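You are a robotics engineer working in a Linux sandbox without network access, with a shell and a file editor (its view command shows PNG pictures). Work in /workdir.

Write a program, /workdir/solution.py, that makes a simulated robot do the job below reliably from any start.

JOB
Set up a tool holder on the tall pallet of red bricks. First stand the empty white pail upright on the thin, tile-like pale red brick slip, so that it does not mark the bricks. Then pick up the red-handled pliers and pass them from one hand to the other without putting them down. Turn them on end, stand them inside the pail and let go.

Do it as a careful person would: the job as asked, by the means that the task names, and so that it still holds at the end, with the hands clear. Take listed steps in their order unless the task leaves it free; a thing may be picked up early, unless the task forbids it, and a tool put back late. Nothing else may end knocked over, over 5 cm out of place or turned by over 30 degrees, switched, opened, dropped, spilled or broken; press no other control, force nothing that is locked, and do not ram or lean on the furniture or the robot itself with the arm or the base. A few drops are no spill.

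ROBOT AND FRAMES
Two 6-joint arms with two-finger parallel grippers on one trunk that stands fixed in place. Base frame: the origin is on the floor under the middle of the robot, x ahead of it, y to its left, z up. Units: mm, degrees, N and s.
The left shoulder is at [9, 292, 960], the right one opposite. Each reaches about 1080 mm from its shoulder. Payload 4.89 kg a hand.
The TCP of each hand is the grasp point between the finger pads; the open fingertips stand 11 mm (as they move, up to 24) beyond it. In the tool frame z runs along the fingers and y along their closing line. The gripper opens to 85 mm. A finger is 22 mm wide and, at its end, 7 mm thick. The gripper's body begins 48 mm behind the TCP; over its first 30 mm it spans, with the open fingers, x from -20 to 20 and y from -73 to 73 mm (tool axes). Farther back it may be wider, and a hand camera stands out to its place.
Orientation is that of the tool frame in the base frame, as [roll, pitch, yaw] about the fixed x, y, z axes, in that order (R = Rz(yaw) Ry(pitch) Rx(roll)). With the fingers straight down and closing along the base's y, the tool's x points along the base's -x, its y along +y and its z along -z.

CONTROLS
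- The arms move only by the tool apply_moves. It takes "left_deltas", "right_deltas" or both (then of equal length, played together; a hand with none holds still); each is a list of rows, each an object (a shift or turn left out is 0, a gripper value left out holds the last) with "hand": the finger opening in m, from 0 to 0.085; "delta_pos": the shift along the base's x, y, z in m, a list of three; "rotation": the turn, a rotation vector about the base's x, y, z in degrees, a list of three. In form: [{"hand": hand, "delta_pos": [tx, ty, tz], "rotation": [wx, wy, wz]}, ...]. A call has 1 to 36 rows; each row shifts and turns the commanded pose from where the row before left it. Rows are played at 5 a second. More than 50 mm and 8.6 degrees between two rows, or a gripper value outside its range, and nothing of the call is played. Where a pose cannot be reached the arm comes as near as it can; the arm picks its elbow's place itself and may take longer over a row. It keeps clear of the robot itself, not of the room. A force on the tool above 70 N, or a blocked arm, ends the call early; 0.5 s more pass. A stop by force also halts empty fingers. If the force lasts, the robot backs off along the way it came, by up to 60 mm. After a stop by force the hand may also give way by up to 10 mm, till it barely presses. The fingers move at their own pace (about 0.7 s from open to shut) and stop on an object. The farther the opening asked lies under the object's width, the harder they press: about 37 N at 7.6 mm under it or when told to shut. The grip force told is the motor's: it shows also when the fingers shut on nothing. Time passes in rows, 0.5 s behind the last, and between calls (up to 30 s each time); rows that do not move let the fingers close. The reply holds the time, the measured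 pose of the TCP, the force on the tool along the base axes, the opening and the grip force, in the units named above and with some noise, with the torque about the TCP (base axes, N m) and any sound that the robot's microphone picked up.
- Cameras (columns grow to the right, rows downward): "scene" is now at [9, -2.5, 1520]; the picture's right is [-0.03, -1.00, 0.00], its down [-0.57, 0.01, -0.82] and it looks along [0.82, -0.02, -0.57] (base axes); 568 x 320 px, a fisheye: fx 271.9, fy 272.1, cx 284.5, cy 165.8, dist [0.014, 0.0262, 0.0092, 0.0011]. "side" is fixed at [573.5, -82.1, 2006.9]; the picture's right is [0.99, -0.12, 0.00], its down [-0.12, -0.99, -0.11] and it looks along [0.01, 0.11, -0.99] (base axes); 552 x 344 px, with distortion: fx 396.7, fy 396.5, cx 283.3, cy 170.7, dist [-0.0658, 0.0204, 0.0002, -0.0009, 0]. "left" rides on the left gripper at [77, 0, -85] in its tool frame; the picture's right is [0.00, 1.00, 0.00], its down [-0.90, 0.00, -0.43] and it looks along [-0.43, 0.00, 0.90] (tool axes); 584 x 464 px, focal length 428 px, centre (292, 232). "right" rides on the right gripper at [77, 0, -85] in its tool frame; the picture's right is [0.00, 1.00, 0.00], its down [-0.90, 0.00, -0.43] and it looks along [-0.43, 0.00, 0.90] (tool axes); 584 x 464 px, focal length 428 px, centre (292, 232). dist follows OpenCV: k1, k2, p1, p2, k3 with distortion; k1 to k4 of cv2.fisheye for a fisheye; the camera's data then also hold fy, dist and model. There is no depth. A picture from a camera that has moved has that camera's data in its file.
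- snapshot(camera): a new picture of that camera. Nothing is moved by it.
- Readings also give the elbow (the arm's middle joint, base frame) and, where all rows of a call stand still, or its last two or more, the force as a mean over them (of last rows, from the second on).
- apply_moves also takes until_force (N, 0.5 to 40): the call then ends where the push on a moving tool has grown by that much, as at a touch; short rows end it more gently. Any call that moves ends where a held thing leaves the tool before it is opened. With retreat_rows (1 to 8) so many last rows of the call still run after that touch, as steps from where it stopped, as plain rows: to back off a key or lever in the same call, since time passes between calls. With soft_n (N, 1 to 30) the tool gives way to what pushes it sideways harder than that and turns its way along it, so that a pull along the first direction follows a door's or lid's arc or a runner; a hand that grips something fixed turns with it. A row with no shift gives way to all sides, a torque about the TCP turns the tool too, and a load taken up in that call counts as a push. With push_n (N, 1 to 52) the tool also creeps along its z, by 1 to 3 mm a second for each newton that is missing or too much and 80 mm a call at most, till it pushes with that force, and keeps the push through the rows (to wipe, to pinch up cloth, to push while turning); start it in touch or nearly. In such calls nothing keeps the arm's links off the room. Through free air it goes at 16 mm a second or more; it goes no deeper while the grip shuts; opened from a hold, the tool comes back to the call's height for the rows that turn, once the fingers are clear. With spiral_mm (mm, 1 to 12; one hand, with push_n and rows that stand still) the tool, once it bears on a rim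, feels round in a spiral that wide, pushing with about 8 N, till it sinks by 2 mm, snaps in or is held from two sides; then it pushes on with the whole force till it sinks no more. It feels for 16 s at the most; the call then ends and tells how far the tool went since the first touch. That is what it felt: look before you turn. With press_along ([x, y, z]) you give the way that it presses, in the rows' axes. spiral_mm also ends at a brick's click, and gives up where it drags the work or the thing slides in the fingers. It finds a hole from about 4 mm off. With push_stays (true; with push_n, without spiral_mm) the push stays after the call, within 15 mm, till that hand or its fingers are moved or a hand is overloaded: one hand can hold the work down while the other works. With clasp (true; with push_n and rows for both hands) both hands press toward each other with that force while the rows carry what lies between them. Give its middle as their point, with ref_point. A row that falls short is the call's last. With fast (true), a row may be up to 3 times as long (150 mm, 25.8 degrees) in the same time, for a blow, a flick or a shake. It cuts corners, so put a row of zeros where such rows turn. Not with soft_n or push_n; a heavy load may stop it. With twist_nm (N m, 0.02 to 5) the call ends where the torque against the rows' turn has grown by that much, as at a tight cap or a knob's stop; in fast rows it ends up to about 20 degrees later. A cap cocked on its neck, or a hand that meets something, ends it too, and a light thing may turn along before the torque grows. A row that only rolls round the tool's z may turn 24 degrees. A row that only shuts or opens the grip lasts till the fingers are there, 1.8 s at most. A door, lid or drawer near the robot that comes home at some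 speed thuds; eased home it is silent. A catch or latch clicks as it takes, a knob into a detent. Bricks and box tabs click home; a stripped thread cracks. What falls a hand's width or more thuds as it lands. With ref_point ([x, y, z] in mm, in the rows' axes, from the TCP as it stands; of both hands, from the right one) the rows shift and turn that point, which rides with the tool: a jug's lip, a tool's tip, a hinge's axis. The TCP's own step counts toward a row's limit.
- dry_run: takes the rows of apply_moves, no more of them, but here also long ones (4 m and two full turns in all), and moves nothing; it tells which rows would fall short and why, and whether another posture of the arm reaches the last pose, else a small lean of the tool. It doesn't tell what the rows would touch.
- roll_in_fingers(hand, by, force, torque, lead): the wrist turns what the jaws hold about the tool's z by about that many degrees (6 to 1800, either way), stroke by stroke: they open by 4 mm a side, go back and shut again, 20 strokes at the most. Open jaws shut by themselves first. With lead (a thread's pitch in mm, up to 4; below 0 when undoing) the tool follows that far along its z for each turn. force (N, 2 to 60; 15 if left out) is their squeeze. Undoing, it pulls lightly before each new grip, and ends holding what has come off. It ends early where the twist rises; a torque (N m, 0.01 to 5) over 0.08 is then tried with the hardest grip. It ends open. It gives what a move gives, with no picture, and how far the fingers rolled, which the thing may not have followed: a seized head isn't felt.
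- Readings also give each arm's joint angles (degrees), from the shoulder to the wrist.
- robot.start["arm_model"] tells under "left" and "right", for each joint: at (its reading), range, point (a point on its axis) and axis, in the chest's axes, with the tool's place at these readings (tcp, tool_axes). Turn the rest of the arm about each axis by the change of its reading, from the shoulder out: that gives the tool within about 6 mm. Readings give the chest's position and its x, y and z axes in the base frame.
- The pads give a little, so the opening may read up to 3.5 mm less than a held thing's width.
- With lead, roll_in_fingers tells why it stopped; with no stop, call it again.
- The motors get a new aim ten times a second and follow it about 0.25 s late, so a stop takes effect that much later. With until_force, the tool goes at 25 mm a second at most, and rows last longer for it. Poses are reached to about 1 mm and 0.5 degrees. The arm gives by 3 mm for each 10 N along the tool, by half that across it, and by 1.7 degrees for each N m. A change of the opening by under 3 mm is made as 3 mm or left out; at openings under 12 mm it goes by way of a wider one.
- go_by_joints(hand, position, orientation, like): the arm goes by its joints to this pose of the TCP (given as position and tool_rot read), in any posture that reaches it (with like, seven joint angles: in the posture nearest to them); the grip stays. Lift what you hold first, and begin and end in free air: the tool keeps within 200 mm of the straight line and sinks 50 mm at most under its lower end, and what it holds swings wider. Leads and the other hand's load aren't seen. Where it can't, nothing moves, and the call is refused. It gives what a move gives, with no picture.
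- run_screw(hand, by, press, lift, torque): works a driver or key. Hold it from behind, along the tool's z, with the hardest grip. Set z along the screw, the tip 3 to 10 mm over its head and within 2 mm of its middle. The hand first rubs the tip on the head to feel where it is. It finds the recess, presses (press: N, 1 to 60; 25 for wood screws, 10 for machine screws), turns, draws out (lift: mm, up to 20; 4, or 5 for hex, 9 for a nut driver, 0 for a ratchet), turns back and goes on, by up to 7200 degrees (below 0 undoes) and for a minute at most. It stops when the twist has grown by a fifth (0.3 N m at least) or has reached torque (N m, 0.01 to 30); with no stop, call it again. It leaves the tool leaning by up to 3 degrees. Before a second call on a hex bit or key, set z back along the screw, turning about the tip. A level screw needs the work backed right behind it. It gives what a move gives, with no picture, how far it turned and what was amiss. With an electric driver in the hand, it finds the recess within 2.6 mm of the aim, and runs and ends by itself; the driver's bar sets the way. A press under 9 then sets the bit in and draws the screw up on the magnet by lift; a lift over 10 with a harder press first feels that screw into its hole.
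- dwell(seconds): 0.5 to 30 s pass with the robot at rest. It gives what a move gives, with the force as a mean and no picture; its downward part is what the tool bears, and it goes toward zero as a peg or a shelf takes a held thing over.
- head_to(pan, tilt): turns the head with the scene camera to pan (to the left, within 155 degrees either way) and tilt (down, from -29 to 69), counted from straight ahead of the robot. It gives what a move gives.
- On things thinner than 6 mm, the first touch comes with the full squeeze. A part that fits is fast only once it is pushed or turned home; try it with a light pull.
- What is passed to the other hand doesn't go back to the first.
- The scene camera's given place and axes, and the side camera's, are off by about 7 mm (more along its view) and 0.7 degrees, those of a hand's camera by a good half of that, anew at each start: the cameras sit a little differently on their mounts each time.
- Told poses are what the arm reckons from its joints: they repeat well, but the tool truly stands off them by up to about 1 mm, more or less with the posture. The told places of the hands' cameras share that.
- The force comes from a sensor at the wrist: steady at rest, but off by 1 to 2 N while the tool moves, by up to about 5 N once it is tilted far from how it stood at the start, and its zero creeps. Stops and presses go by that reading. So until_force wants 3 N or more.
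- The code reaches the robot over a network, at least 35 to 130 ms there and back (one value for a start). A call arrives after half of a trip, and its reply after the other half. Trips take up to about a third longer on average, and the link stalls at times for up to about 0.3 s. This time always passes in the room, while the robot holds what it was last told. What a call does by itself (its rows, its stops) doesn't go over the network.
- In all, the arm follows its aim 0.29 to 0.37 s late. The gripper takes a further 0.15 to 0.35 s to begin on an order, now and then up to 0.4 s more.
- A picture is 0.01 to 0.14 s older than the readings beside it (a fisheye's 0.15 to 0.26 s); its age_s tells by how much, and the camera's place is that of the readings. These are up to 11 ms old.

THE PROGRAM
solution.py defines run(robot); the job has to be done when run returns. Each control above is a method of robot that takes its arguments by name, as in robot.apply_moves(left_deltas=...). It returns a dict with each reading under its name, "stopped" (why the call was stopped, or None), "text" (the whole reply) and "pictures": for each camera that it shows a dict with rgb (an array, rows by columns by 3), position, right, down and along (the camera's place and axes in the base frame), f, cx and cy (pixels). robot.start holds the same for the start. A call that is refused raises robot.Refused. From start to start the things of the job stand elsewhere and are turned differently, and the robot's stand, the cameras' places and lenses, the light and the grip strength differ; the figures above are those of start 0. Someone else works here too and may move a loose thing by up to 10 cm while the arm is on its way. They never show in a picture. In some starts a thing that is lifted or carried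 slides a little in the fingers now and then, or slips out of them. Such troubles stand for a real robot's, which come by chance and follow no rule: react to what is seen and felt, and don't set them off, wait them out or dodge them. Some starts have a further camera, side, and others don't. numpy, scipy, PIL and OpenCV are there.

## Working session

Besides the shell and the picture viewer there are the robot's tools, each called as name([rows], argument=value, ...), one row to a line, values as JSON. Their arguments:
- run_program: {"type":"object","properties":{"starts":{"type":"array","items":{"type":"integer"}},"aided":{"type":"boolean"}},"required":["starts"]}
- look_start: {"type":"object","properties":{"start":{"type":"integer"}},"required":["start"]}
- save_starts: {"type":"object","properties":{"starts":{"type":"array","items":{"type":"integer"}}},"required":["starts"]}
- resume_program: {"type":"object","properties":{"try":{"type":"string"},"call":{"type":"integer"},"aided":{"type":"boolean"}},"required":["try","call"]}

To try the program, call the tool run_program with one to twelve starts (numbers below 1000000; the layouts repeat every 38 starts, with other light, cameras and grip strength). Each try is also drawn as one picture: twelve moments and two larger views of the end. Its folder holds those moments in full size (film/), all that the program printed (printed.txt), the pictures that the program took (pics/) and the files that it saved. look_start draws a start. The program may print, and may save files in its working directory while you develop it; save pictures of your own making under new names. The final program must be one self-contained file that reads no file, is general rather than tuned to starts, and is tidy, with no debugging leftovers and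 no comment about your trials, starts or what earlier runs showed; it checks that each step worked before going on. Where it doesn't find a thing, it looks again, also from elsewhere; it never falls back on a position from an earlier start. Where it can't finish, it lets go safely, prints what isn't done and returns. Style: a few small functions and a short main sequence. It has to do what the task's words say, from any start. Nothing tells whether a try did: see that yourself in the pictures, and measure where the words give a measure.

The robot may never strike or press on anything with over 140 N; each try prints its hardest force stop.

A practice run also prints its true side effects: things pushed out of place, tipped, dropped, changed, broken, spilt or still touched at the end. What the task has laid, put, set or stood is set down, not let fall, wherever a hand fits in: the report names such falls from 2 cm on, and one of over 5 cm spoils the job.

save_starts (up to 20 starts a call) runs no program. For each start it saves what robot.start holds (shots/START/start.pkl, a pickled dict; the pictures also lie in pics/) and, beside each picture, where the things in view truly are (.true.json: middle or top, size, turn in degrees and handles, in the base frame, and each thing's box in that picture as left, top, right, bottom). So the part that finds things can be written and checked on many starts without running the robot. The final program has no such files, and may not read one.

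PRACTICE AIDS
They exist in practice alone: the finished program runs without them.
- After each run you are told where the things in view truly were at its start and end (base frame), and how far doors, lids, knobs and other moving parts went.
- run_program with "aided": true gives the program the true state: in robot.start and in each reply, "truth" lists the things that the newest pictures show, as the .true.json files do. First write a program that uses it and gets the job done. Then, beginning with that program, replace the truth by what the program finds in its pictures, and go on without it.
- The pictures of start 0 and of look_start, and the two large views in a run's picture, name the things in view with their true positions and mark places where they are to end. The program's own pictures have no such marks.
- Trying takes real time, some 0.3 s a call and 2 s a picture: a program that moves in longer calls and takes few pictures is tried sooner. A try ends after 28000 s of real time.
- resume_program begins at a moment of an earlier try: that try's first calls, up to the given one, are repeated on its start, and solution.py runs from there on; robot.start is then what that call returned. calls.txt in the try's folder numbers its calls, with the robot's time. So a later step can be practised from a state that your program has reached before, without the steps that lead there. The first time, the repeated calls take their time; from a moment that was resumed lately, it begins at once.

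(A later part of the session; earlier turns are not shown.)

```bash
cd /workdir && cat dev/build.sh && wc -l dev/p*.py && cat dev/p0_head.py dev/p1_see.py
```

```text
#!/bin/bash
cd /workdir/dev
if [ "$1" = final ]; then cat p0_head.py p1_see.py p2_move.py p3_job.py > ../solution.py; else cat p0_head.py p1_see.py p2_move.py p3_job.py p9_dev.py > ../solution.py; fi
python3 -m py_compile ../solution.py && wc -l ../solution.py
   85 dev/p0_head.py
  279 dev/p1_see.py
  285 dev/p2_move.py
  478 dev/p3_job.py
   70 dev/p9_dev.py
 1197 total
"""Stand the white pail on the brick slip, pass the pliers from hand to hand and stand them in the pail.

Lengths are in mm and angles in degrees. A pose is a 4 x 4 matrix in the base frame. The slip's frame
lies in the middle of its top, the pail's in the middle of its rim, and the pliers' in their middle,
with x toward the jaws and z out of the flat side.
"""
from itertools import product

import cv2
import numpy as np
from numpy.linalg import inv, norm
from scipy import ndimage
from scipy.optimize import least_squares, minimize
from scipy.spatial.transform import Rotation

X, Y, Z = np.eye(3)

SLIP_HALF, SLIP_THICK = np.array([100.0, 56.0]), 18.0
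RIM_RADIUS, PAIL_HEIGHT, PAIL_DEPTH, PAIL_TAPER = 68.0, 120.0, 116.0, 6.0
PLIERS_HALF, PLIERS_THICK, PIVOT = 86.0, 16.0, 45.0
# Stations of one handle: along the pliers, off their middle line, radius.
HANDLE = np.array([[-79.7, 20.4, 6.4], [-60, 21.1, 6.6], [-40, 20.7, 6.6], [-20, 19.3, 6.8],
                   [0, 16.2, 7.2], [6.5, 14.9, 8.2], [8, 14.7, 8.6]])

RED = 0.42

LOOSE_BRICK, BRICK_ON_EDGE = 58.0, 112.0

UPPER_ARM, FOREARM, WRIST_OFFSET, WRIST_LINK, HAND_LENGTH, MAST_RADIUS = 425.0, 392.0, 134.0, 100.0, 242.1, 90.0

PAIL_OPENING, PLIERS_OPENING, PAIL_LIFT = 40.0, 80.0, 40.0

# The space that is searched, as its lowest and its highest corner.
AREA = np.array([[260.0, -600.0, 880.0], [1160.0, 600.0, 1260.0]])


class Trouble(Exception):
    """A step did not work out."""


# ---------------------------------------------------------------- geometry

def shift(offset):
    pose = np.eye(4)
    pose[:3, 3] = offset
    return pose


def spin(axis, angle):
    pose = np.eye(4)
    pose[:3, :3] = cv2.Rodrigues(np.asarray(axis, float) * np.radians(angle))[0]
    return pose


def apply(pose, points):
    return np.asarray(points, float) @ pose[:3, :3].T + pose[:3, 3]


def spot(pose):
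    return pose[:3, 3]


def heading(pose):
    return np.degrees(np.arctan2(pose[1, 0], pose[0, 0]))


def turn_between(a, b):
    """Rotation vector in the base frame that takes pose a to pose b."""
    return Rotation.from_matrix(b[:3, :3] @ a[:3, :3].T).as_rotvec(degrees=True)


def circle(count):
    angles = np.linspace(0, 2 * np.pi, count, endpoint=False)
    return np.column_stack([np.cos(angles), np.sin(angles), np.zeros(count)])


def level_grid(low, high, cell, height):
    x, y = np.meshgrid(np.arange(low[0], high[0], cell), np.arange(low[1], high[1], cell), indexing="ij")
    return np.stack([x, y, np.full_like(x, height)], -1)


def in_area(point):
    return bool(np.all(point > AREA[0]) and np.all(point < AREA[1]))


# ---------------------------------------------------------------- seeing

class View:
    """A picture with its camera. grey is how grey looks in it; mount corrects its place, in its own axes."""

    def __init__(self, picture, grey=(1, 1, 1), mount=(0, 0, 0)):
        balance = np.float32(np.clip(np.divide(grey[1], grey), 0.75, 1.35))
        self.rgb = cv2.GaussianBlur(np.asarray(picture["rgb"], np.float32) * balance, (0, 0), 0.7)
        self.axes = np.array([picture["right"], picture["down"], picture["along"]], float)
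        self.eye = np.asarray(picture["position"], float) + np.asarray(mount) @ self.axes
        self.focal = np.array([picture["f"], picture.get("fy", picture["f"])])
        self.centre = np.array([picture["cx"], picture["cy"]])
        self.fisheye = picture["dist"] if picture.get("model") == "fisheye" else None

    def stretch(self, angle):
        return 1 + sum(k * angle ** (2 * i + 2) for i, k in enumerate(self.fisheye))

    def pixels(self, points):
        local = (points - self.eye) @ self.axes.T
        flat = local[..., :2] / np.maximum(local[..., 2:], 1e-3)
        if self.fisheye is not None:
            radius = norm(flat, axis=-1, keepdims=True) + 1e-9
            flat = flat * np.arctan(radius) * self.stretch(np.arctan(radius)) / radius
        return flat * self.focal + self.centre

    def rays(self, pixels):
        flat = (pixels - self.centre) / self.focal
        if self.fisheye is not None:
            angle = radius = norm(flat, axis=-1, keepdims=True) + 1e-9
            for _ in range(5):
                angle = radius / self.stretch(angle)
            flat = flat * np.tan(angle) / radius
        rays = flat @ self.axes[:2] + self.axes[2]
        return rays / norm(rays, axis=-1, keepdims=True)

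    def at_height(self, points, height):
        """Slides points along their lines of sight to the given height."""
        sight = points - self.eye
        return self.eye + sight * (height - self.eye[2]) / np.minimum(sight[..., 2:], -1e-6)

    def colours(self, points):
        """Red, green and blue where the points show; zero outside the picture."""
        pixels = np.clip(self.pixels(points), -9, 9999).astype(np.float32).reshape(len(points), -1, 2)
        found = cv2.remap(self.rgb, pixels, None, cv2.INTER_LINEAR)
        found[np.any((pixels < 0) | (pixels > np.subtract(self.rgb.shape[1::-1], 1)), -1)] = 0
        return np.moveaxis(found.reshape(points.shape), -1, 0)


def redness(red, green, blue):
    return np.log((red + 8) * (blue + 8) / (green + 8) ** 2)


def paleness(red, green, blue):
    return np.minimum(blue, 5 * (red - green))


def whiteness(red, green, blue):
    return (blue > 60) & (red < 1.45 * blue) & (abs(red - green) < 0.14 * green)


def first_found(results):
    return next((result for result in results if result is not None), None)


def floor_grey(view):
    """The colour of the floor, which is the lighter part of the head's picture near its foot."""
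    pixels = view.rgb[-len(view.rgb) * 3 // 8:].reshape(-1, 3)
    return np.median(pixels[pixels.min(1) >= np.percentile(pixels.min(1), 70)], axis=0) + 1


def pad_grey(view, tool, opening):
    """The colour of the light sides of the two finger pads."""
    points = [(11, side * (opening / 2 + 3.8), z) for side in (1, -1) for z in np.linspace(-22, 2, 8)]
    return np.median(view.colours(apply(tool, points)), axis=1) * [1.01, 1, 0.97] + 1


def mount_error(view, tool, opening):
    """How far a hand's camera is off its told place, from the light sides of the two finger pads."""
    inner, outer, back, tip = opening / 2 + 1.3, opening / 2 + 6.4, -26.5, 7.0
    along, across = np.linspace(back + 1, tip - 1, 12), np.linspace(inner + 0.8, outer - 0.8, 4)
    edges = np.array([(inner, z, 0.5, 0) for z in along] + [(outer, z, -0.5, 0) for z in along[:8]]
                     + [(y, back, 0, 0.5) for y in across] + [(y, tip, 0, -1) for y in across])
    edges = np.vstack([edges, edges * [-1, 1, -1, 1]])
    sides = [apply(tool, np.insert(edges[:, :2] + way * edges[:, 2:], 0, 11, 1)) for way in (1, -1)]

    def mismatch(errors):
        errors = np.reshape(errors, (-1, 1, 3)) @ view.axes
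        light, dark = (np.log(view.colours(side - errors).mean(0) + 10) for side in sides)
        return -np.tanh(np.where(edges[:, 3] != 0, abs(light - dark), light - dark) / 0.4).mean(1)

    grid = np.array(list(product(np.arange(-9, 9.1, 0.7), np.arange(-9, 9.1, 0.7), np.arange(-16, 16.1, 1))))
    first = grid[np.argmin(mismatch(grid))]
    best = minimize(lambda error: mismatch(error)[0], first, method="Nelder-Mead",
                    options={"initial_simplex": first + 0.5 * np.eye(4, 3), "xatol": 0.03})
    return best.x if best.fun < -0.5 else np.zeros(3)


def fit_slip(view, guess, whole=True):
    """The slip's pose from its edges near a guess. Unless it has to show whole, it keeps the guessed height."""
    steps = np.linspace(-0.92, 0.92, 20)
    marks = np.array([(s, t, 0) for s in (-1, 1) for t in steps[::2] + 0.05]
                     + [(t, s, 0) for s in (-1, 1) for t in steps])
    normals, marks = np.trunc(marks), marks * [*SLIP_HALF, 0]
    needed, loose = (42, 60) if whole else (9, [20, 20, 0.2])
    pose, gap = guess, max(3, round(norm(spot(guess) - view.eye) / view.focal[0] * 3))
    for reach in (10, 4):
        offsets = np.arange(-reach - gap / 2, reach + gap / 2, 0.5)
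        points = apply(pose, marks[:, None] + normals[:, None] * offsets[:, None])
        colours = view.colours(points)
        blue = np.log(colours[2] + 10)
        inside = paleness(*colours)[:, :-2 * gap] > 0.9 * colours[2][:, :-2 * gap]
        outside = (colours[0] > np.maximum(45, 1.3 * colours[2]))[:, 2 * gap:]
        drop = (blue[:, :-2 * gap] - blue[:, 2 * gap:]) * (inside & outside)
        strong = np.clip(drop - 0.7 * drop.max(1, keepdims=True), 1e-9, None)
        clear = drop.max(1) > 0.2
        if clear.sum() < needed:
            return None
        edges = ((points[:, gap:-gap] * strong[..., None]).sum(1) / strong.sum(1, keepdims=True))[clear]

        def misses(v):
            local = apply(inv(shift(v[:3]) @ spin(Z, v[3])), view.at_height(edges, v[2]))
            return np.append(((local - marks[clear]) * normals[clear]).sum(1), (v[:3] - spot(guess)) / loose)

        fit = least_squares(misses, [*spot(pose), heading(pose)], loss="cauchy")
        pose = shift(fit.x[:3]) @ spin(Z, fit.x[3])
    good = normals[clear][abs(fit.fun[:-3]) < 0.6 * gap]
    sides = [(good @ normal > 0).sum() for normal in (X, -X, Y, -Y)]
    return pose if len(good) >= needed and (min(sides) >= 3 or not whole) else None


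def slip_guesses(view):
    """Poses of pale red oblongs of the slip's proportions, the likeliest first."""
    cell, height = 2.0, AREA[:, 2].mean()
    grid = level_grid(*AREA, cell, height)
    pale = paleness(*view.colours(grid))
    guesses = []
    for level in np.geomspace(65, 215, 18):
        mask = cv2.morphologyEx(np.uint8(pale > level), cv2.MORPH_OPEN, np.ones((5, 5), np.uint8))
        for outline in cv2.findContours(mask, cv2.RETR_EXTERNAL, cv2.CHAIN_APPROX_SIMPLE)[0]:
            corners = cv2.boxPoints(cv2.minAreaRect(outline))[:, ::-1] * cell + AREA[0, :2]
            short, long = sorted(np.diff(corners[:3], axis=0), key=norm)
            if norm(short) < 60:
                continue
            fill = cv2.contourArea(outline) * cell ** 2 / (norm(short) * norm(long))
            off = abs(np.log(norm(long) / norm(short) * SLIP_HALF[1] / SLIP_HALF[0]))
            scale = np.sqrt(4 * SLIP_HALF.prod() / (norm(short) + cell) / (norm(long) + cell))
            middle = view.eye + (np.append(corners.mean(0), height) - view.eye) * scale
            if fill > 0.85 and off < 0.09 and in_area(middle):
                guesses.append((off - fill, shift(middle) @ spin(Z, np.degrees(np.arctan2(long[1], long[0])))))
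    return [guess for _, guess in sorted(guesses, key=lambda g: g[0])[:4]]


def find_slip(view):
    return first_found(fit_slip(view, guess) for guess in slip_guesses(view))


def fit_pail(view, guess, share=0.55, loose=60.0):
    """The upright pail's pose from the bright line of its rim near a guess, if that share of it shows."""
    spokes, middle = circle(120), spot(guess)
    gap = max(10, round(norm(middle - view.eye) / view.focal[0] * 7))
    for reach in (8, 3):
        radii = RIM_RADIUS + np.arange(-reach - gap / 4, reach + gap / 4, 0.25)
        points = middle + spokes[:, None] * radii[:, None]
        colours = view.colours(points)
        light = np.log(colours.min(0) + 10)
        inner, outer = light[:, gap:-gap] - light[:, :-2 * gap], light[:, gap:-gap] - light[:, 2 * gap:]
        ridge = np.minimum(inner, outer) + 0.15 * np.minimum(inner + outer, 0.6)
        ridge *= whiteness(*colours)[:, gap:-gap]
        clear = ridge.max(1) > 0.05
        if clear.mean() < share:
            return None
        rim = points[np.arange(len(spokes)), gap + ridge.argmax(1)][clear]

        def misses(v):
            return np.append(norm(view.at_height(rim, v[2]) - v, axis=1) - RIM_RADIUS, (v[2] - guess[2, 3]) / loose)

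        fit = least_squares(misses, middle, loss="cauchy")
        middle = fit.x
    return shift(middle) if (abs(fit.fun[:-1]) < 0.13 * gap).sum() >= share * len(spokes) else None


def pail_guesses(view, near=None):
    """Poses of rings of the rim's size with a white inside, anywhere or close to a pose, the likeliest first."""
    low, high = AREA + [[0, 0, PAIL_HEIGHT], [0, 0, 0]] if near is None else spot(near) + np.outer([-1, 1], [200, 200, 25])
    cell, guesses = 2.5, []
    across, along = np.meshgrid(*[np.arange(-30, 31.0)] * 2)
    radius = np.hypot(along, across) + 1e-9
    ring = np.exp(-(radius - RIM_RADIUS / cell) ** 2)
    ring, disc = ring / ring.sum() / radius ** 2, (radius < 24) / (radius < 24).sum()
    height = low[2]
    while height < min(high[2], view.eye[2] - 50):
        grid = level_grid(low, high, cell, height)
        colours = view.colours(grid)
        u, v = np.gradient(np.log(colours.min(0) + 10))
        strength = u * u + v * v + 0.02 ** 2
        score = (cv2.filter2D((u * u - v * v) / strength, -1, ring * (along ** 2 - across ** 2))
                 + cv2.filter2D(2 * u * v / strength, -1, ring * 2 * along * across))
        score *= cv2.filter2D(np.float32(whiteness(*colours)), -1, disc)
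        guesses.append((score.max(), shift(grid.reshape(-1, 3)[score.argmax()])))
        height += 0.035 * (view.eye[2] - height)
    return [guess for _, guess in sorted(guesses, key=lambda g: -g[0])[:3]]


def find_pail(view, near=None, share=0.55):
    return first_found(fit_pail(view, guess, share) for guess in pail_guesses(view, near))


def handle_balls(spread=0.0):
    """Middles and radii of a chain of balls that fills both handles, each swung out by spread."""
    x = np.linspace(HANDLE[0, 0], HANDLE[-1, 0], 46)
    one = np.column_stack([x, np.interp(x, HANDLE[:, 0], HANDLE[:, 1]), 0 * x])
    one = apply(shift(PIVOT * X) @ spin(Z, -spread) @ shift(-PIVOT * X), one)
    return np.vstack([one, one * [1, -1, 1]]), np.tile(np.interp(x, HANDLE[:, 0], HANDLE[:, 2]), 2)


def red_outline(view):
    """Lines of sight to the outline of what is red, leaving out the picture's border."""
    mask = np.uint8(redness(*np.moveaxis(view.rgb, -1, 0)) > RED)
    mask = cv2.morphologyEx(mask, cv2.MORPH_OPEN, np.ones((5, 5), np.uint8))
    rows, columns = np.nonzero(cv2.morphologyEx(mask, cv2.MORPH_GRADIENT, None))
    return view.rays(np.column_stack([columns, rows]))


def fit_pliers(views, guess, loose, share=0.6):
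    """The pliers' pose and its misfit from the handles' outline, if that share of them shows.

    loose tells how far they may be off the guess: along and about their x, y and z, and in spread.
    """
    def moved(v):
        return guess @ shift(v[:3]) @ spin(v[3:6], 1)

    def gaps(v, eyes, rays):
        middles, radii = handle_balls(v[6])
        sight = apply(moved(v), middles) - eyes[:, None]
        return (np.sqrt(abs((sight ** 2).sum(2) - np.einsum("ijk,ik->ij", sight, rays) ** 2)) - radii).min(1)

    outlines = [red_outline(view) for view in views]
    eyes, rays = np.repeat([view.eye for view in views], list(map(len, outlines)), 0), np.vstack(outlines)
    best = np.zeros(7)
    for reach, scale in ((25, 3.0), (6, 0.5)):
        near = np.flatnonzero(abs(gaps(best, eyes, rays)) < reach)
        if len(near) < 100:
            return None, np.inf
        near = near[::len(near) // 300 + 1]

        def misses(v):
            return np.append(scale * np.arcsinh(gaps(v, eyes[near], rays[near]) / scale), 3 * v / loose)

        best = least_squares(misses, best, x_scale=loose, max_nfev=25).x
    misfit = abs(gaps(best, eyes[near], rays[near])).mean()
    middles = apply(moved(best), handle_balls(best[6])[0])
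    covered = max((redness(*view.colours(middles)) > RED).mean() for view in views)
    return (moved(best), misfit + 1 - covered) if covered >= share and misfit < 1.2 else (None, np.inf)


def red_patches(view, height):
    """Points, at the given height, of each red patch that could be the two handles."""
    grid = level_grid(*AREA, 2.0, height)
    red = ndimage.binary_opening(redness(*view.colours(grid)) > RED)
    labels, count = ndimage.label(ndimage.binary_dilation(red, iterations=9))
    patches = [grid[red & (labels == label + 1)] for label in range(count)]
    return [patch for patch in patches if 150 < len(patch) < 2500]


def find_pliers(view, heights):
    """Looks for the pliers lying at about one of the heights: two red handles with bare steel beyond them."""
    fits = []
    for height in heights:
        for patch in red_patches(view, height):
            axis = np.linalg.eigh(np.cov(patch[:, :2].T))[1][:, 1]
            for way in (0, 180):
                guess = shift(patch.mean(0)) @ spin(Z, np.degrees(np.arctan2(axis[1], axis[0])) + way) @ shift(33 * X)
                pose, misfit = fit_pliers([view], guess, np.array([30, 30, 30, 0.5, 0.5, 30, 1.0]), 0.8)
                if pose is not None and in_area(spot(pose)):
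                    red, _, blue = view.colours(apply(pose, np.outer(np.arange(35, 66, 5), X)))
                    fits.append((misfit - np.mean(blue > 0.7 * red), pose))
    return min(fits, key=lambda fit: fit[0])[1] if fits else None
```

```bash
cd /workdir && cat dev/p2_move.py
```

```text
# ---------------------------------------------------------------- moving

# The pail and the pliers as balls in their own frames, each a row of x, y, z and radius.
SHAPES = {"pail": np.array([(*(radius * point + depth * Z), 18) for point in circle(8)
                            for radius, depth in ((52, -20), (48, -60), (42, -102))]),
          "pliers": np.array([(x, y, 0, 14.0) for x in (-74, -40, -5) for y in (-16, 16)]
                             + [(x, 0, 0, 12) for x in (30, 52, 74)])}


def gap_between(a, b):
    """Least gap between two sets of balls."""
    return (norm(a[:, None, :3] - b[:, :3], axis=2) - a[:, None, 3] - b[:, 3]).min()


def carried(pose, balls):
    return np.column_stack([apply(pose, balls[:, :3]), balls[:, 3]])


def tip_length(opening):
    """How far the fingertips stand beyond the TCP; they swing on an arc."""
    return np.sqrt(57.2 ** 2 - (opening / 2 - 5) ** 2) - 32.2


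def hand_balls(opening):
    """The hand in its tool frame; the first four balls are the finger pads."""
    side, tip = opening / 2, tip_length(opening)
    fingers = [(0, s * (side + out), z, r) for out, z, r in ((4, tip - 9, 9), (6, tip - 27, 11), (14, tip - 46, 16))
               for s in (1, -1)]
    links = [(0, s * (30 + side / 2), -60, 22) for s in (1, -1)]
    return np.array(fingers + links + [(0, 0, -80, 32), (0, 0, -115, 42), (0, 0, -155, 42), (0, 0, -200, 44),
                                       (0, 0, -250, 52), (77, 0, -88, 30), (48, 0, -105, 24)], float)


class Room:
    """What the arms have to keep off: a map of heights with its distance field, and the pail."""
    CELL = 10.0

    def __init__(self):
        self.grid = level_grid(*AREA, self.CELL, 0.0)
        self.pail = None
        self.set_heights(np.full(self.grid.shape[:2], AREA[1, 2] - PAIL_HEIGHT))

    def set_heights(self, heights):
        self.heights = heights
        levels = np.arange(AREA[0, 2], AREA[1, 2] + 200, self.CELL)
        self.field = ndimage.distance_transform_edt(levels > heights[..., None], self.CELL) - self.CELL / 2

    def chart(self, view, slip, deck):
        """Marks the bricks, where the picture is red both at their top and at their foot, and pale ones on them."""
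        top = slip[2, 3] - SLIP_THICK
        red, green, blue = np.stack([view.colours(self.grid + z * Z) for z in (deck + 10, top, top + LOOSE_BRICK)], 1)
        slip_red, slip_green, slip_blue = np.median(view.colours(apply(slip, circle(40) * 35)), axis=1)
        reddish = red - green > min(36, 0.7 * (slip_red - slip_green))
        bricks = ndimage.binary_opening(ndimage.binary_closing(reddish[0] & reddish[1], iterations=2), iterations=2)
        on_slip = np.all(abs(apply(inv(slip), view.at_height(self.grid + (top + LOOSE_BRICK) * Z, slip[2, 3]))[..., :2])
                         < SLIP_HALF + 35, -1)
        loose = ndimage.binary_opening(bricks & reddish[2] & (blue[2] > 0.82 * slip_blue) & ~on_slip, iterations=2)
        heights = np.where(bricks, top, deck)
        heights[np.all(abs(apply(inv(slip), self.grid)[..., :2]) < SLIP_HALF, -1)] = slip[2, 3]
        heights[ndimage.binary_dilation(loose)] = top + LOOSE_BRICK
        self.set_heights(heights)

    def chart_around(self, view, point, top):
        """Adds the bricks that a picture from above shows around a point."""
        red, green, _ = view.colours(self.grid + top * Z)
        near = norm((self.grid - point)[..., :2], axis=-1) < 220
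        bricks = ndimage.binary_opening(near & (red > 1.4 * green + 8))
        self.set_heights(np.where(bricks, np.maximum(self.heights, top), self.heights))

    def height_at(self, points):
        cells = (points[:, :2] - AREA[0, :2]).T / self.CELL
        return ndimage.map_coordinates(self.heights, cells, order=0, mode="nearest")

    def clearance(self, balls, with_pail=True):
        points = balls[:, :3]
        gaps = ndimage.map_coordinates(self.field, (points - AREA[0]).T / self.CELL, order=1, mode="nearest")
        gaps = np.hypot(gaps, np.maximum(AREA[0, 0] - points[:, 0], 0))
        gaps = np.minimum(gaps, norm(points[:, :2], axis=1) - MAST_RADIUS)
        if with_pail and self.pail is not None:
            local = points - spot(self.pail)
            outside = np.maximum([norm(local[:, :2], axis=1) - RIM_RADIUS - 4, local[:, 2]], 0)
            gaps = np.minimum(gaps, norm(outside, axis=0))
        return (gaps - balls[:, 3]).min()


class Arm:
    """One arm with its hand and camera. It may hold a thing; grip is then the tool's pose in the thing's frame."""

    def __init__(self, job, side):
        self.job, self.side, self.sign = job, side, 1 if side == "left" else -1
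        start = job.robot.start
        model = start["arm_model"][side]
        self.base = np.add(model["point"][0], start["chest position"])
        self.limits = np.delete(np.array(model["range"], float), 2, 0) + [6, -6]
        self.limits[2, 0], self.limits[4] = 14, (20, 160)
        self.thing, self.grip = None, None
        self.rest = shift([380, 400 * self.sign, 1330]) @ spin(Y, 180)
        picture = start["pictures"].get(side) or job.robot.snapshot(camera=side)["pictures"][side]
        self.mount = mount_error(View(picture), self.pose, self.opening)
        self.grey = pad_grey(View(picture, mount=self.mount), self.pose, self.opening)

    @property
    def other(self):
        return next(arm for arm in self.job.arms if arm is not self)

    @property
    def pose(self):
        pose = shift(self.job.reading[self.side + "_position"])
        pose[:3, :3] = Rotation.from_euler("xyz", self.job.reading[self.side + "_tool_rot"], degrees=True).as_matrix()
        return pose

    @property
    def joints(self):
        return np.delete(self.job.reading[self.side + "_joint angles"], 2)

    @property
    def opening(self):
        return self.job.reading[self.side + "_grip_width"]

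    def view(self):
        return View(self.job.call("snapshot", camera=self.side)["pictures"][self.side], self.grey, self.mount)

    def solve(self, pose):
        """Joint angles for a pose, elbow up and clear of the limits and singular postures; None if there are none."""
        along = pose[:3, 2]
        wrist = spot(pose) - HAND_LENGTH * along - self.base
        if norm(wrist[:2]) < 2 * WRIST_OFFSET:
            return None
        bearing = np.arctan2(wrist[1], wrist[0]) + self.sign * np.arcsin(WRIST_OFFSET / norm(wrist[:2]))
        plane = spin(Z, np.degrees(bearing))[:3, :3]
        along, wrist, up = along @ plane, wrist @ plane, pose[:3, 0] @ plane
        pitch = np.arctan2(-along[0], -along[2])
        link = np.array([np.cos(pitch), 0, -np.sin(pitch)])
        out, _, rise = wrist - WRIST_LINK * link
        bend = (out ** 2 + rise ** 2 - UPPER_ARM ** 2 - FOREARM ** 2) / (2 * UPPER_ARM * FOREARM)
        if abs(bend) > 1:
            return None
        elbow = np.arccos(bend)
        shoulder = np.arctan2(out, rise) - np.arctan2(FOREARM * np.sin(elbow), UPPER_ARM + FOREARM * bend)
        roll = np.arctan2(self.sign * np.cross(link, up) @ along, -link @ up)
        joints = np.degrees([-self.sign * bearing, shoulder, elbow, shoulder + elbow - pitch,
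                             np.arccos(np.clip(-self.sign * along[1], -1, 1)), roll])
        return joints if np.all((joints > self.limits[:, 0]) & (joints < self.limits[:, 1])) else None

    def shape(self, joints, opening=85.0):
        """The tool's pose at these joint angles, and the hand and the links as balls."""
        side = -self.sign * Y
        upper = shift(self.base) @ spin(Z, -self.sign * joints[0]) @ spin(Y, joints[1])
        fore = upper @ shift(UPPER_ARM * Z) @ spin(Y, joints[2])
        wrist = fore @ shift(FOREARM * Z + WRIST_OFFSET * side) @ spin(Y, -joints[3])
        pose = (wrist @ shift(WRIST_LINK * X) @ spin(self.sign * X, joints[4] - 90) @ spin(Y, 180)
                @ shift(HAND_LENGTH * Z) @ spin(-self.sign * Z, joints[5]))
        links = [carried(upper, np.array([(*(138 * side + z * Z), 62) for z in np.linspace(120, UPPER_ARM, 5)])),
                 carried(fore, np.array([(0, 0, z, r) for z, r in zip(np.linspace(0, FOREARM, 7), (66, 52, 46, 46, 46, 48, 56))])),
                 carried(wrist, np.array([(0, 0, 0, 56), (*(-65 * side), 48), (50, 0, 0, 46), (WRIST_LINK, 0, 0, 54)]))]
        return pose, np.vstack([carried(pose, hand_balls(opening))] + links)

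    def bulk(self, joints):
        """The arm and what it holds, as balls."""
        pose, balls = self.shape(joints, self.opening)
        return balls if self.thing is None else np.vstack([balls, carried(pose @ inv(self.grip), SHAPES[self.thing])])

    def strain(self, poses, opening=85.0, pads=True, with_pail=True):
        """How awkward the worst of the poses is: infinite where one is out of reach or too near something."""
        postures = [self.solve(pose) for pose in poses]
        if any(joints is None for joints in postures):
            return np.inf
        gap = min(self.job.room.clearance(self.shape(joints, opening)[1][0 if pads else 6:], with_pail)
                  for joints in postures)
        slack = np.minimum(postures - self.limits[:, 0], self.limits[:, 1] - postures).min()
        return np.inf if gap < 4 else max(35 - gap, 0) + max(15 - slack, 0)

    def play(self, poses, **options):
        """Goes through the poses, a row each; tells whether a touch that was asked for ended the move."""
        rows = [{"delta_pos": ((spot(b) - spot(a)) / 1000).tolist(), "rotation": turn_between(a, b).tolist()}
                for a, b in zip([self.pose] + poses, poses)]
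        for first in range(0, len(rows), 36):
            reply = self.job.call("apply_moves", **{self.side + "_deltas": rows[first:first + 36]}, **options)
            if reply["stopped"] and options and "as was asked" in reply["stopped"]:
                return True
            if reply["stopped"]:
                raise Trouble(reply["stopped"].split(";")[0])
        return False

    def line_to(self, goal, step):
        start = self.pose
        way, turn = spot(goal) - spot(start), turn_between(start, goal)
        count = int(max(norm(way) / step, norm(turn) / 5)) + 1
        return [shift(spot(start) + way * t) @ spin(turn, t) @ shift(-spot(start)) @ start
                for t in np.linspace(0, 1, count + 1)[1:]]

    def slide(self, goal, step=25.0):
        self.play(self.line_to(goal, step))

    def feel(self, goal, force=4.0):
        """Goes slowly toward the goal; tells how far short of it a touch ended the move."""
        touched = self.play(self.line_to(goal, 5.0), until_force=force)
        return norm(spot(goal) - spot(self.pose)) if touched else 0.0

    def set_opening(self, opening):
        self.job.call("apply_moves", **{self.side + "_deltas": [{"hand": opening / 1000}]})

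    def grips(self, thing):
        """Whether the opening is that of a grip on the thing."""
        return 1.2 < self.opening < 12 if thing == "pail" else 18 < self.opening < 64

    def take(self, thing, grip):
        self.set_opening(0)
        if not self.grips(thing):
            self.set_opening(PAIL_OPENING if thing == "pail" else PLIERS_OPENING)
            raise Trouble(f"the {self.side} hand missed the {thing}")
        self.thing, self.grip = thing, grip

    def let_go(self, opening, distance):
        self.thing = None
        self.set_opening(opening)
        self.slide(backed(self.pose, distance), 20)

    def lift(self, height):
        """Lifts the hand, drawing it in toward its shoulder as far as the reach requires."""
        inward, top = (self.base - spot(self.pose)) * [1, 1, 0], lifted(self.pose, height)
        goals = (shift(inward * share) @ top for share in np.arange(0, 0.2, 0.005))
        self.slide(next((goal for goal in goals if self.solve(goal) is not None), top), 18)

    def withdraw(self):
        """Backs the empty hand off whatever it is at, and parks it."""
        if norm(spot(self.pose) - spot(self.rest)) > 20:
            goals = (backed(self.pose, distance) for distance in (70, 45, 20))
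            self.slide(next((goal for goal in goals if np.isfinite(self.strain([goal], pads=False))), self.pose))
            self.park()

    def gap_along(self, postures):
        others, gaps = self.other.bulk(self.other.joints), []
        for balls in map(self.bulk, postures):
            gaps.append(min(self.job.room.clearance(balls), gap_between(balls, others)))
        return np.array(gaps)

    def route(self, stops):
        """Postures, a row apart, on straight lines in joint space through the stops."""
        postures, pace = [], 1.0 if self.thing is None else 0.7
        for a, b in zip(stops, stops[1:]):
            poses = [self.shape(joints)[0] for joints in np.linspace(a, b, 9)]
            rows = max(max(norm(spot(p) - spot(q)) / 42, norm(turn_between(p, q)) / 7.5) for p, q in zip(poses, poses[1:]))
            postures += list(np.linspace(a, b, int(8 * rows / pace) + 2)[1:])
        return postures

    def travel(self, goal):
        """Goes to a pose through free air, in an arch where the direct way is too close to something."""
        start, end = self.joints, self.solve(goal)
        if end is None:
            raise Trouble(f"the {self.side} hand cannot reach its goal")
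        first, last = self.gap_along([start, end])
        if last < 0:
            raise Trouble(f"the {self.side} hand has no room at its goal")
        wanted = min(20, first - 3, last - 3)
        raises = [angle * np.array([0, -1, 0, -1, 0, 0]) for angle in (0, 5, 10, 16, 24)]
        ways = [[start, start + a, end + b, end] for a, b in sorted(product(raises, raises), key=lambda r: -sum(r)[1])]
        for stops in ways + [[start, start + a, self.solve(self.rest), end + a, end] for a in raises]:
            postures = self.route([stop for stop, prior in zip(stops, [None] + stops) if not np.array_equal(stop, prior)])
            if self.gap_along(postures or [end]).min() >= wanted:
                self.play([self.shape(joints)[0] for joints in postures[:-1]] + [goal])
                return
        raise Trouble(f"the {self.side} hand has no free way to its goal")

    def park(self):
        if norm(spot(self.pose) - spot(self.rest)) > 20:
            self.travel(self.rest)


def backed(pose, distance):
    return pose @ shift(-distance * Z)


def lifted(pose, distance):
    return shift(distance * Z) @ pose


def cheapest(options, what):
    """The option with the least cost; each is a tuple that begins with its cost."""
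    best = min(options, key=lambda option: option[0], default=(np.inf,))
    if not np.isfinite(best[0]):
        raise Trouble(f"there is no way to {what}")
    return best[1:]
```

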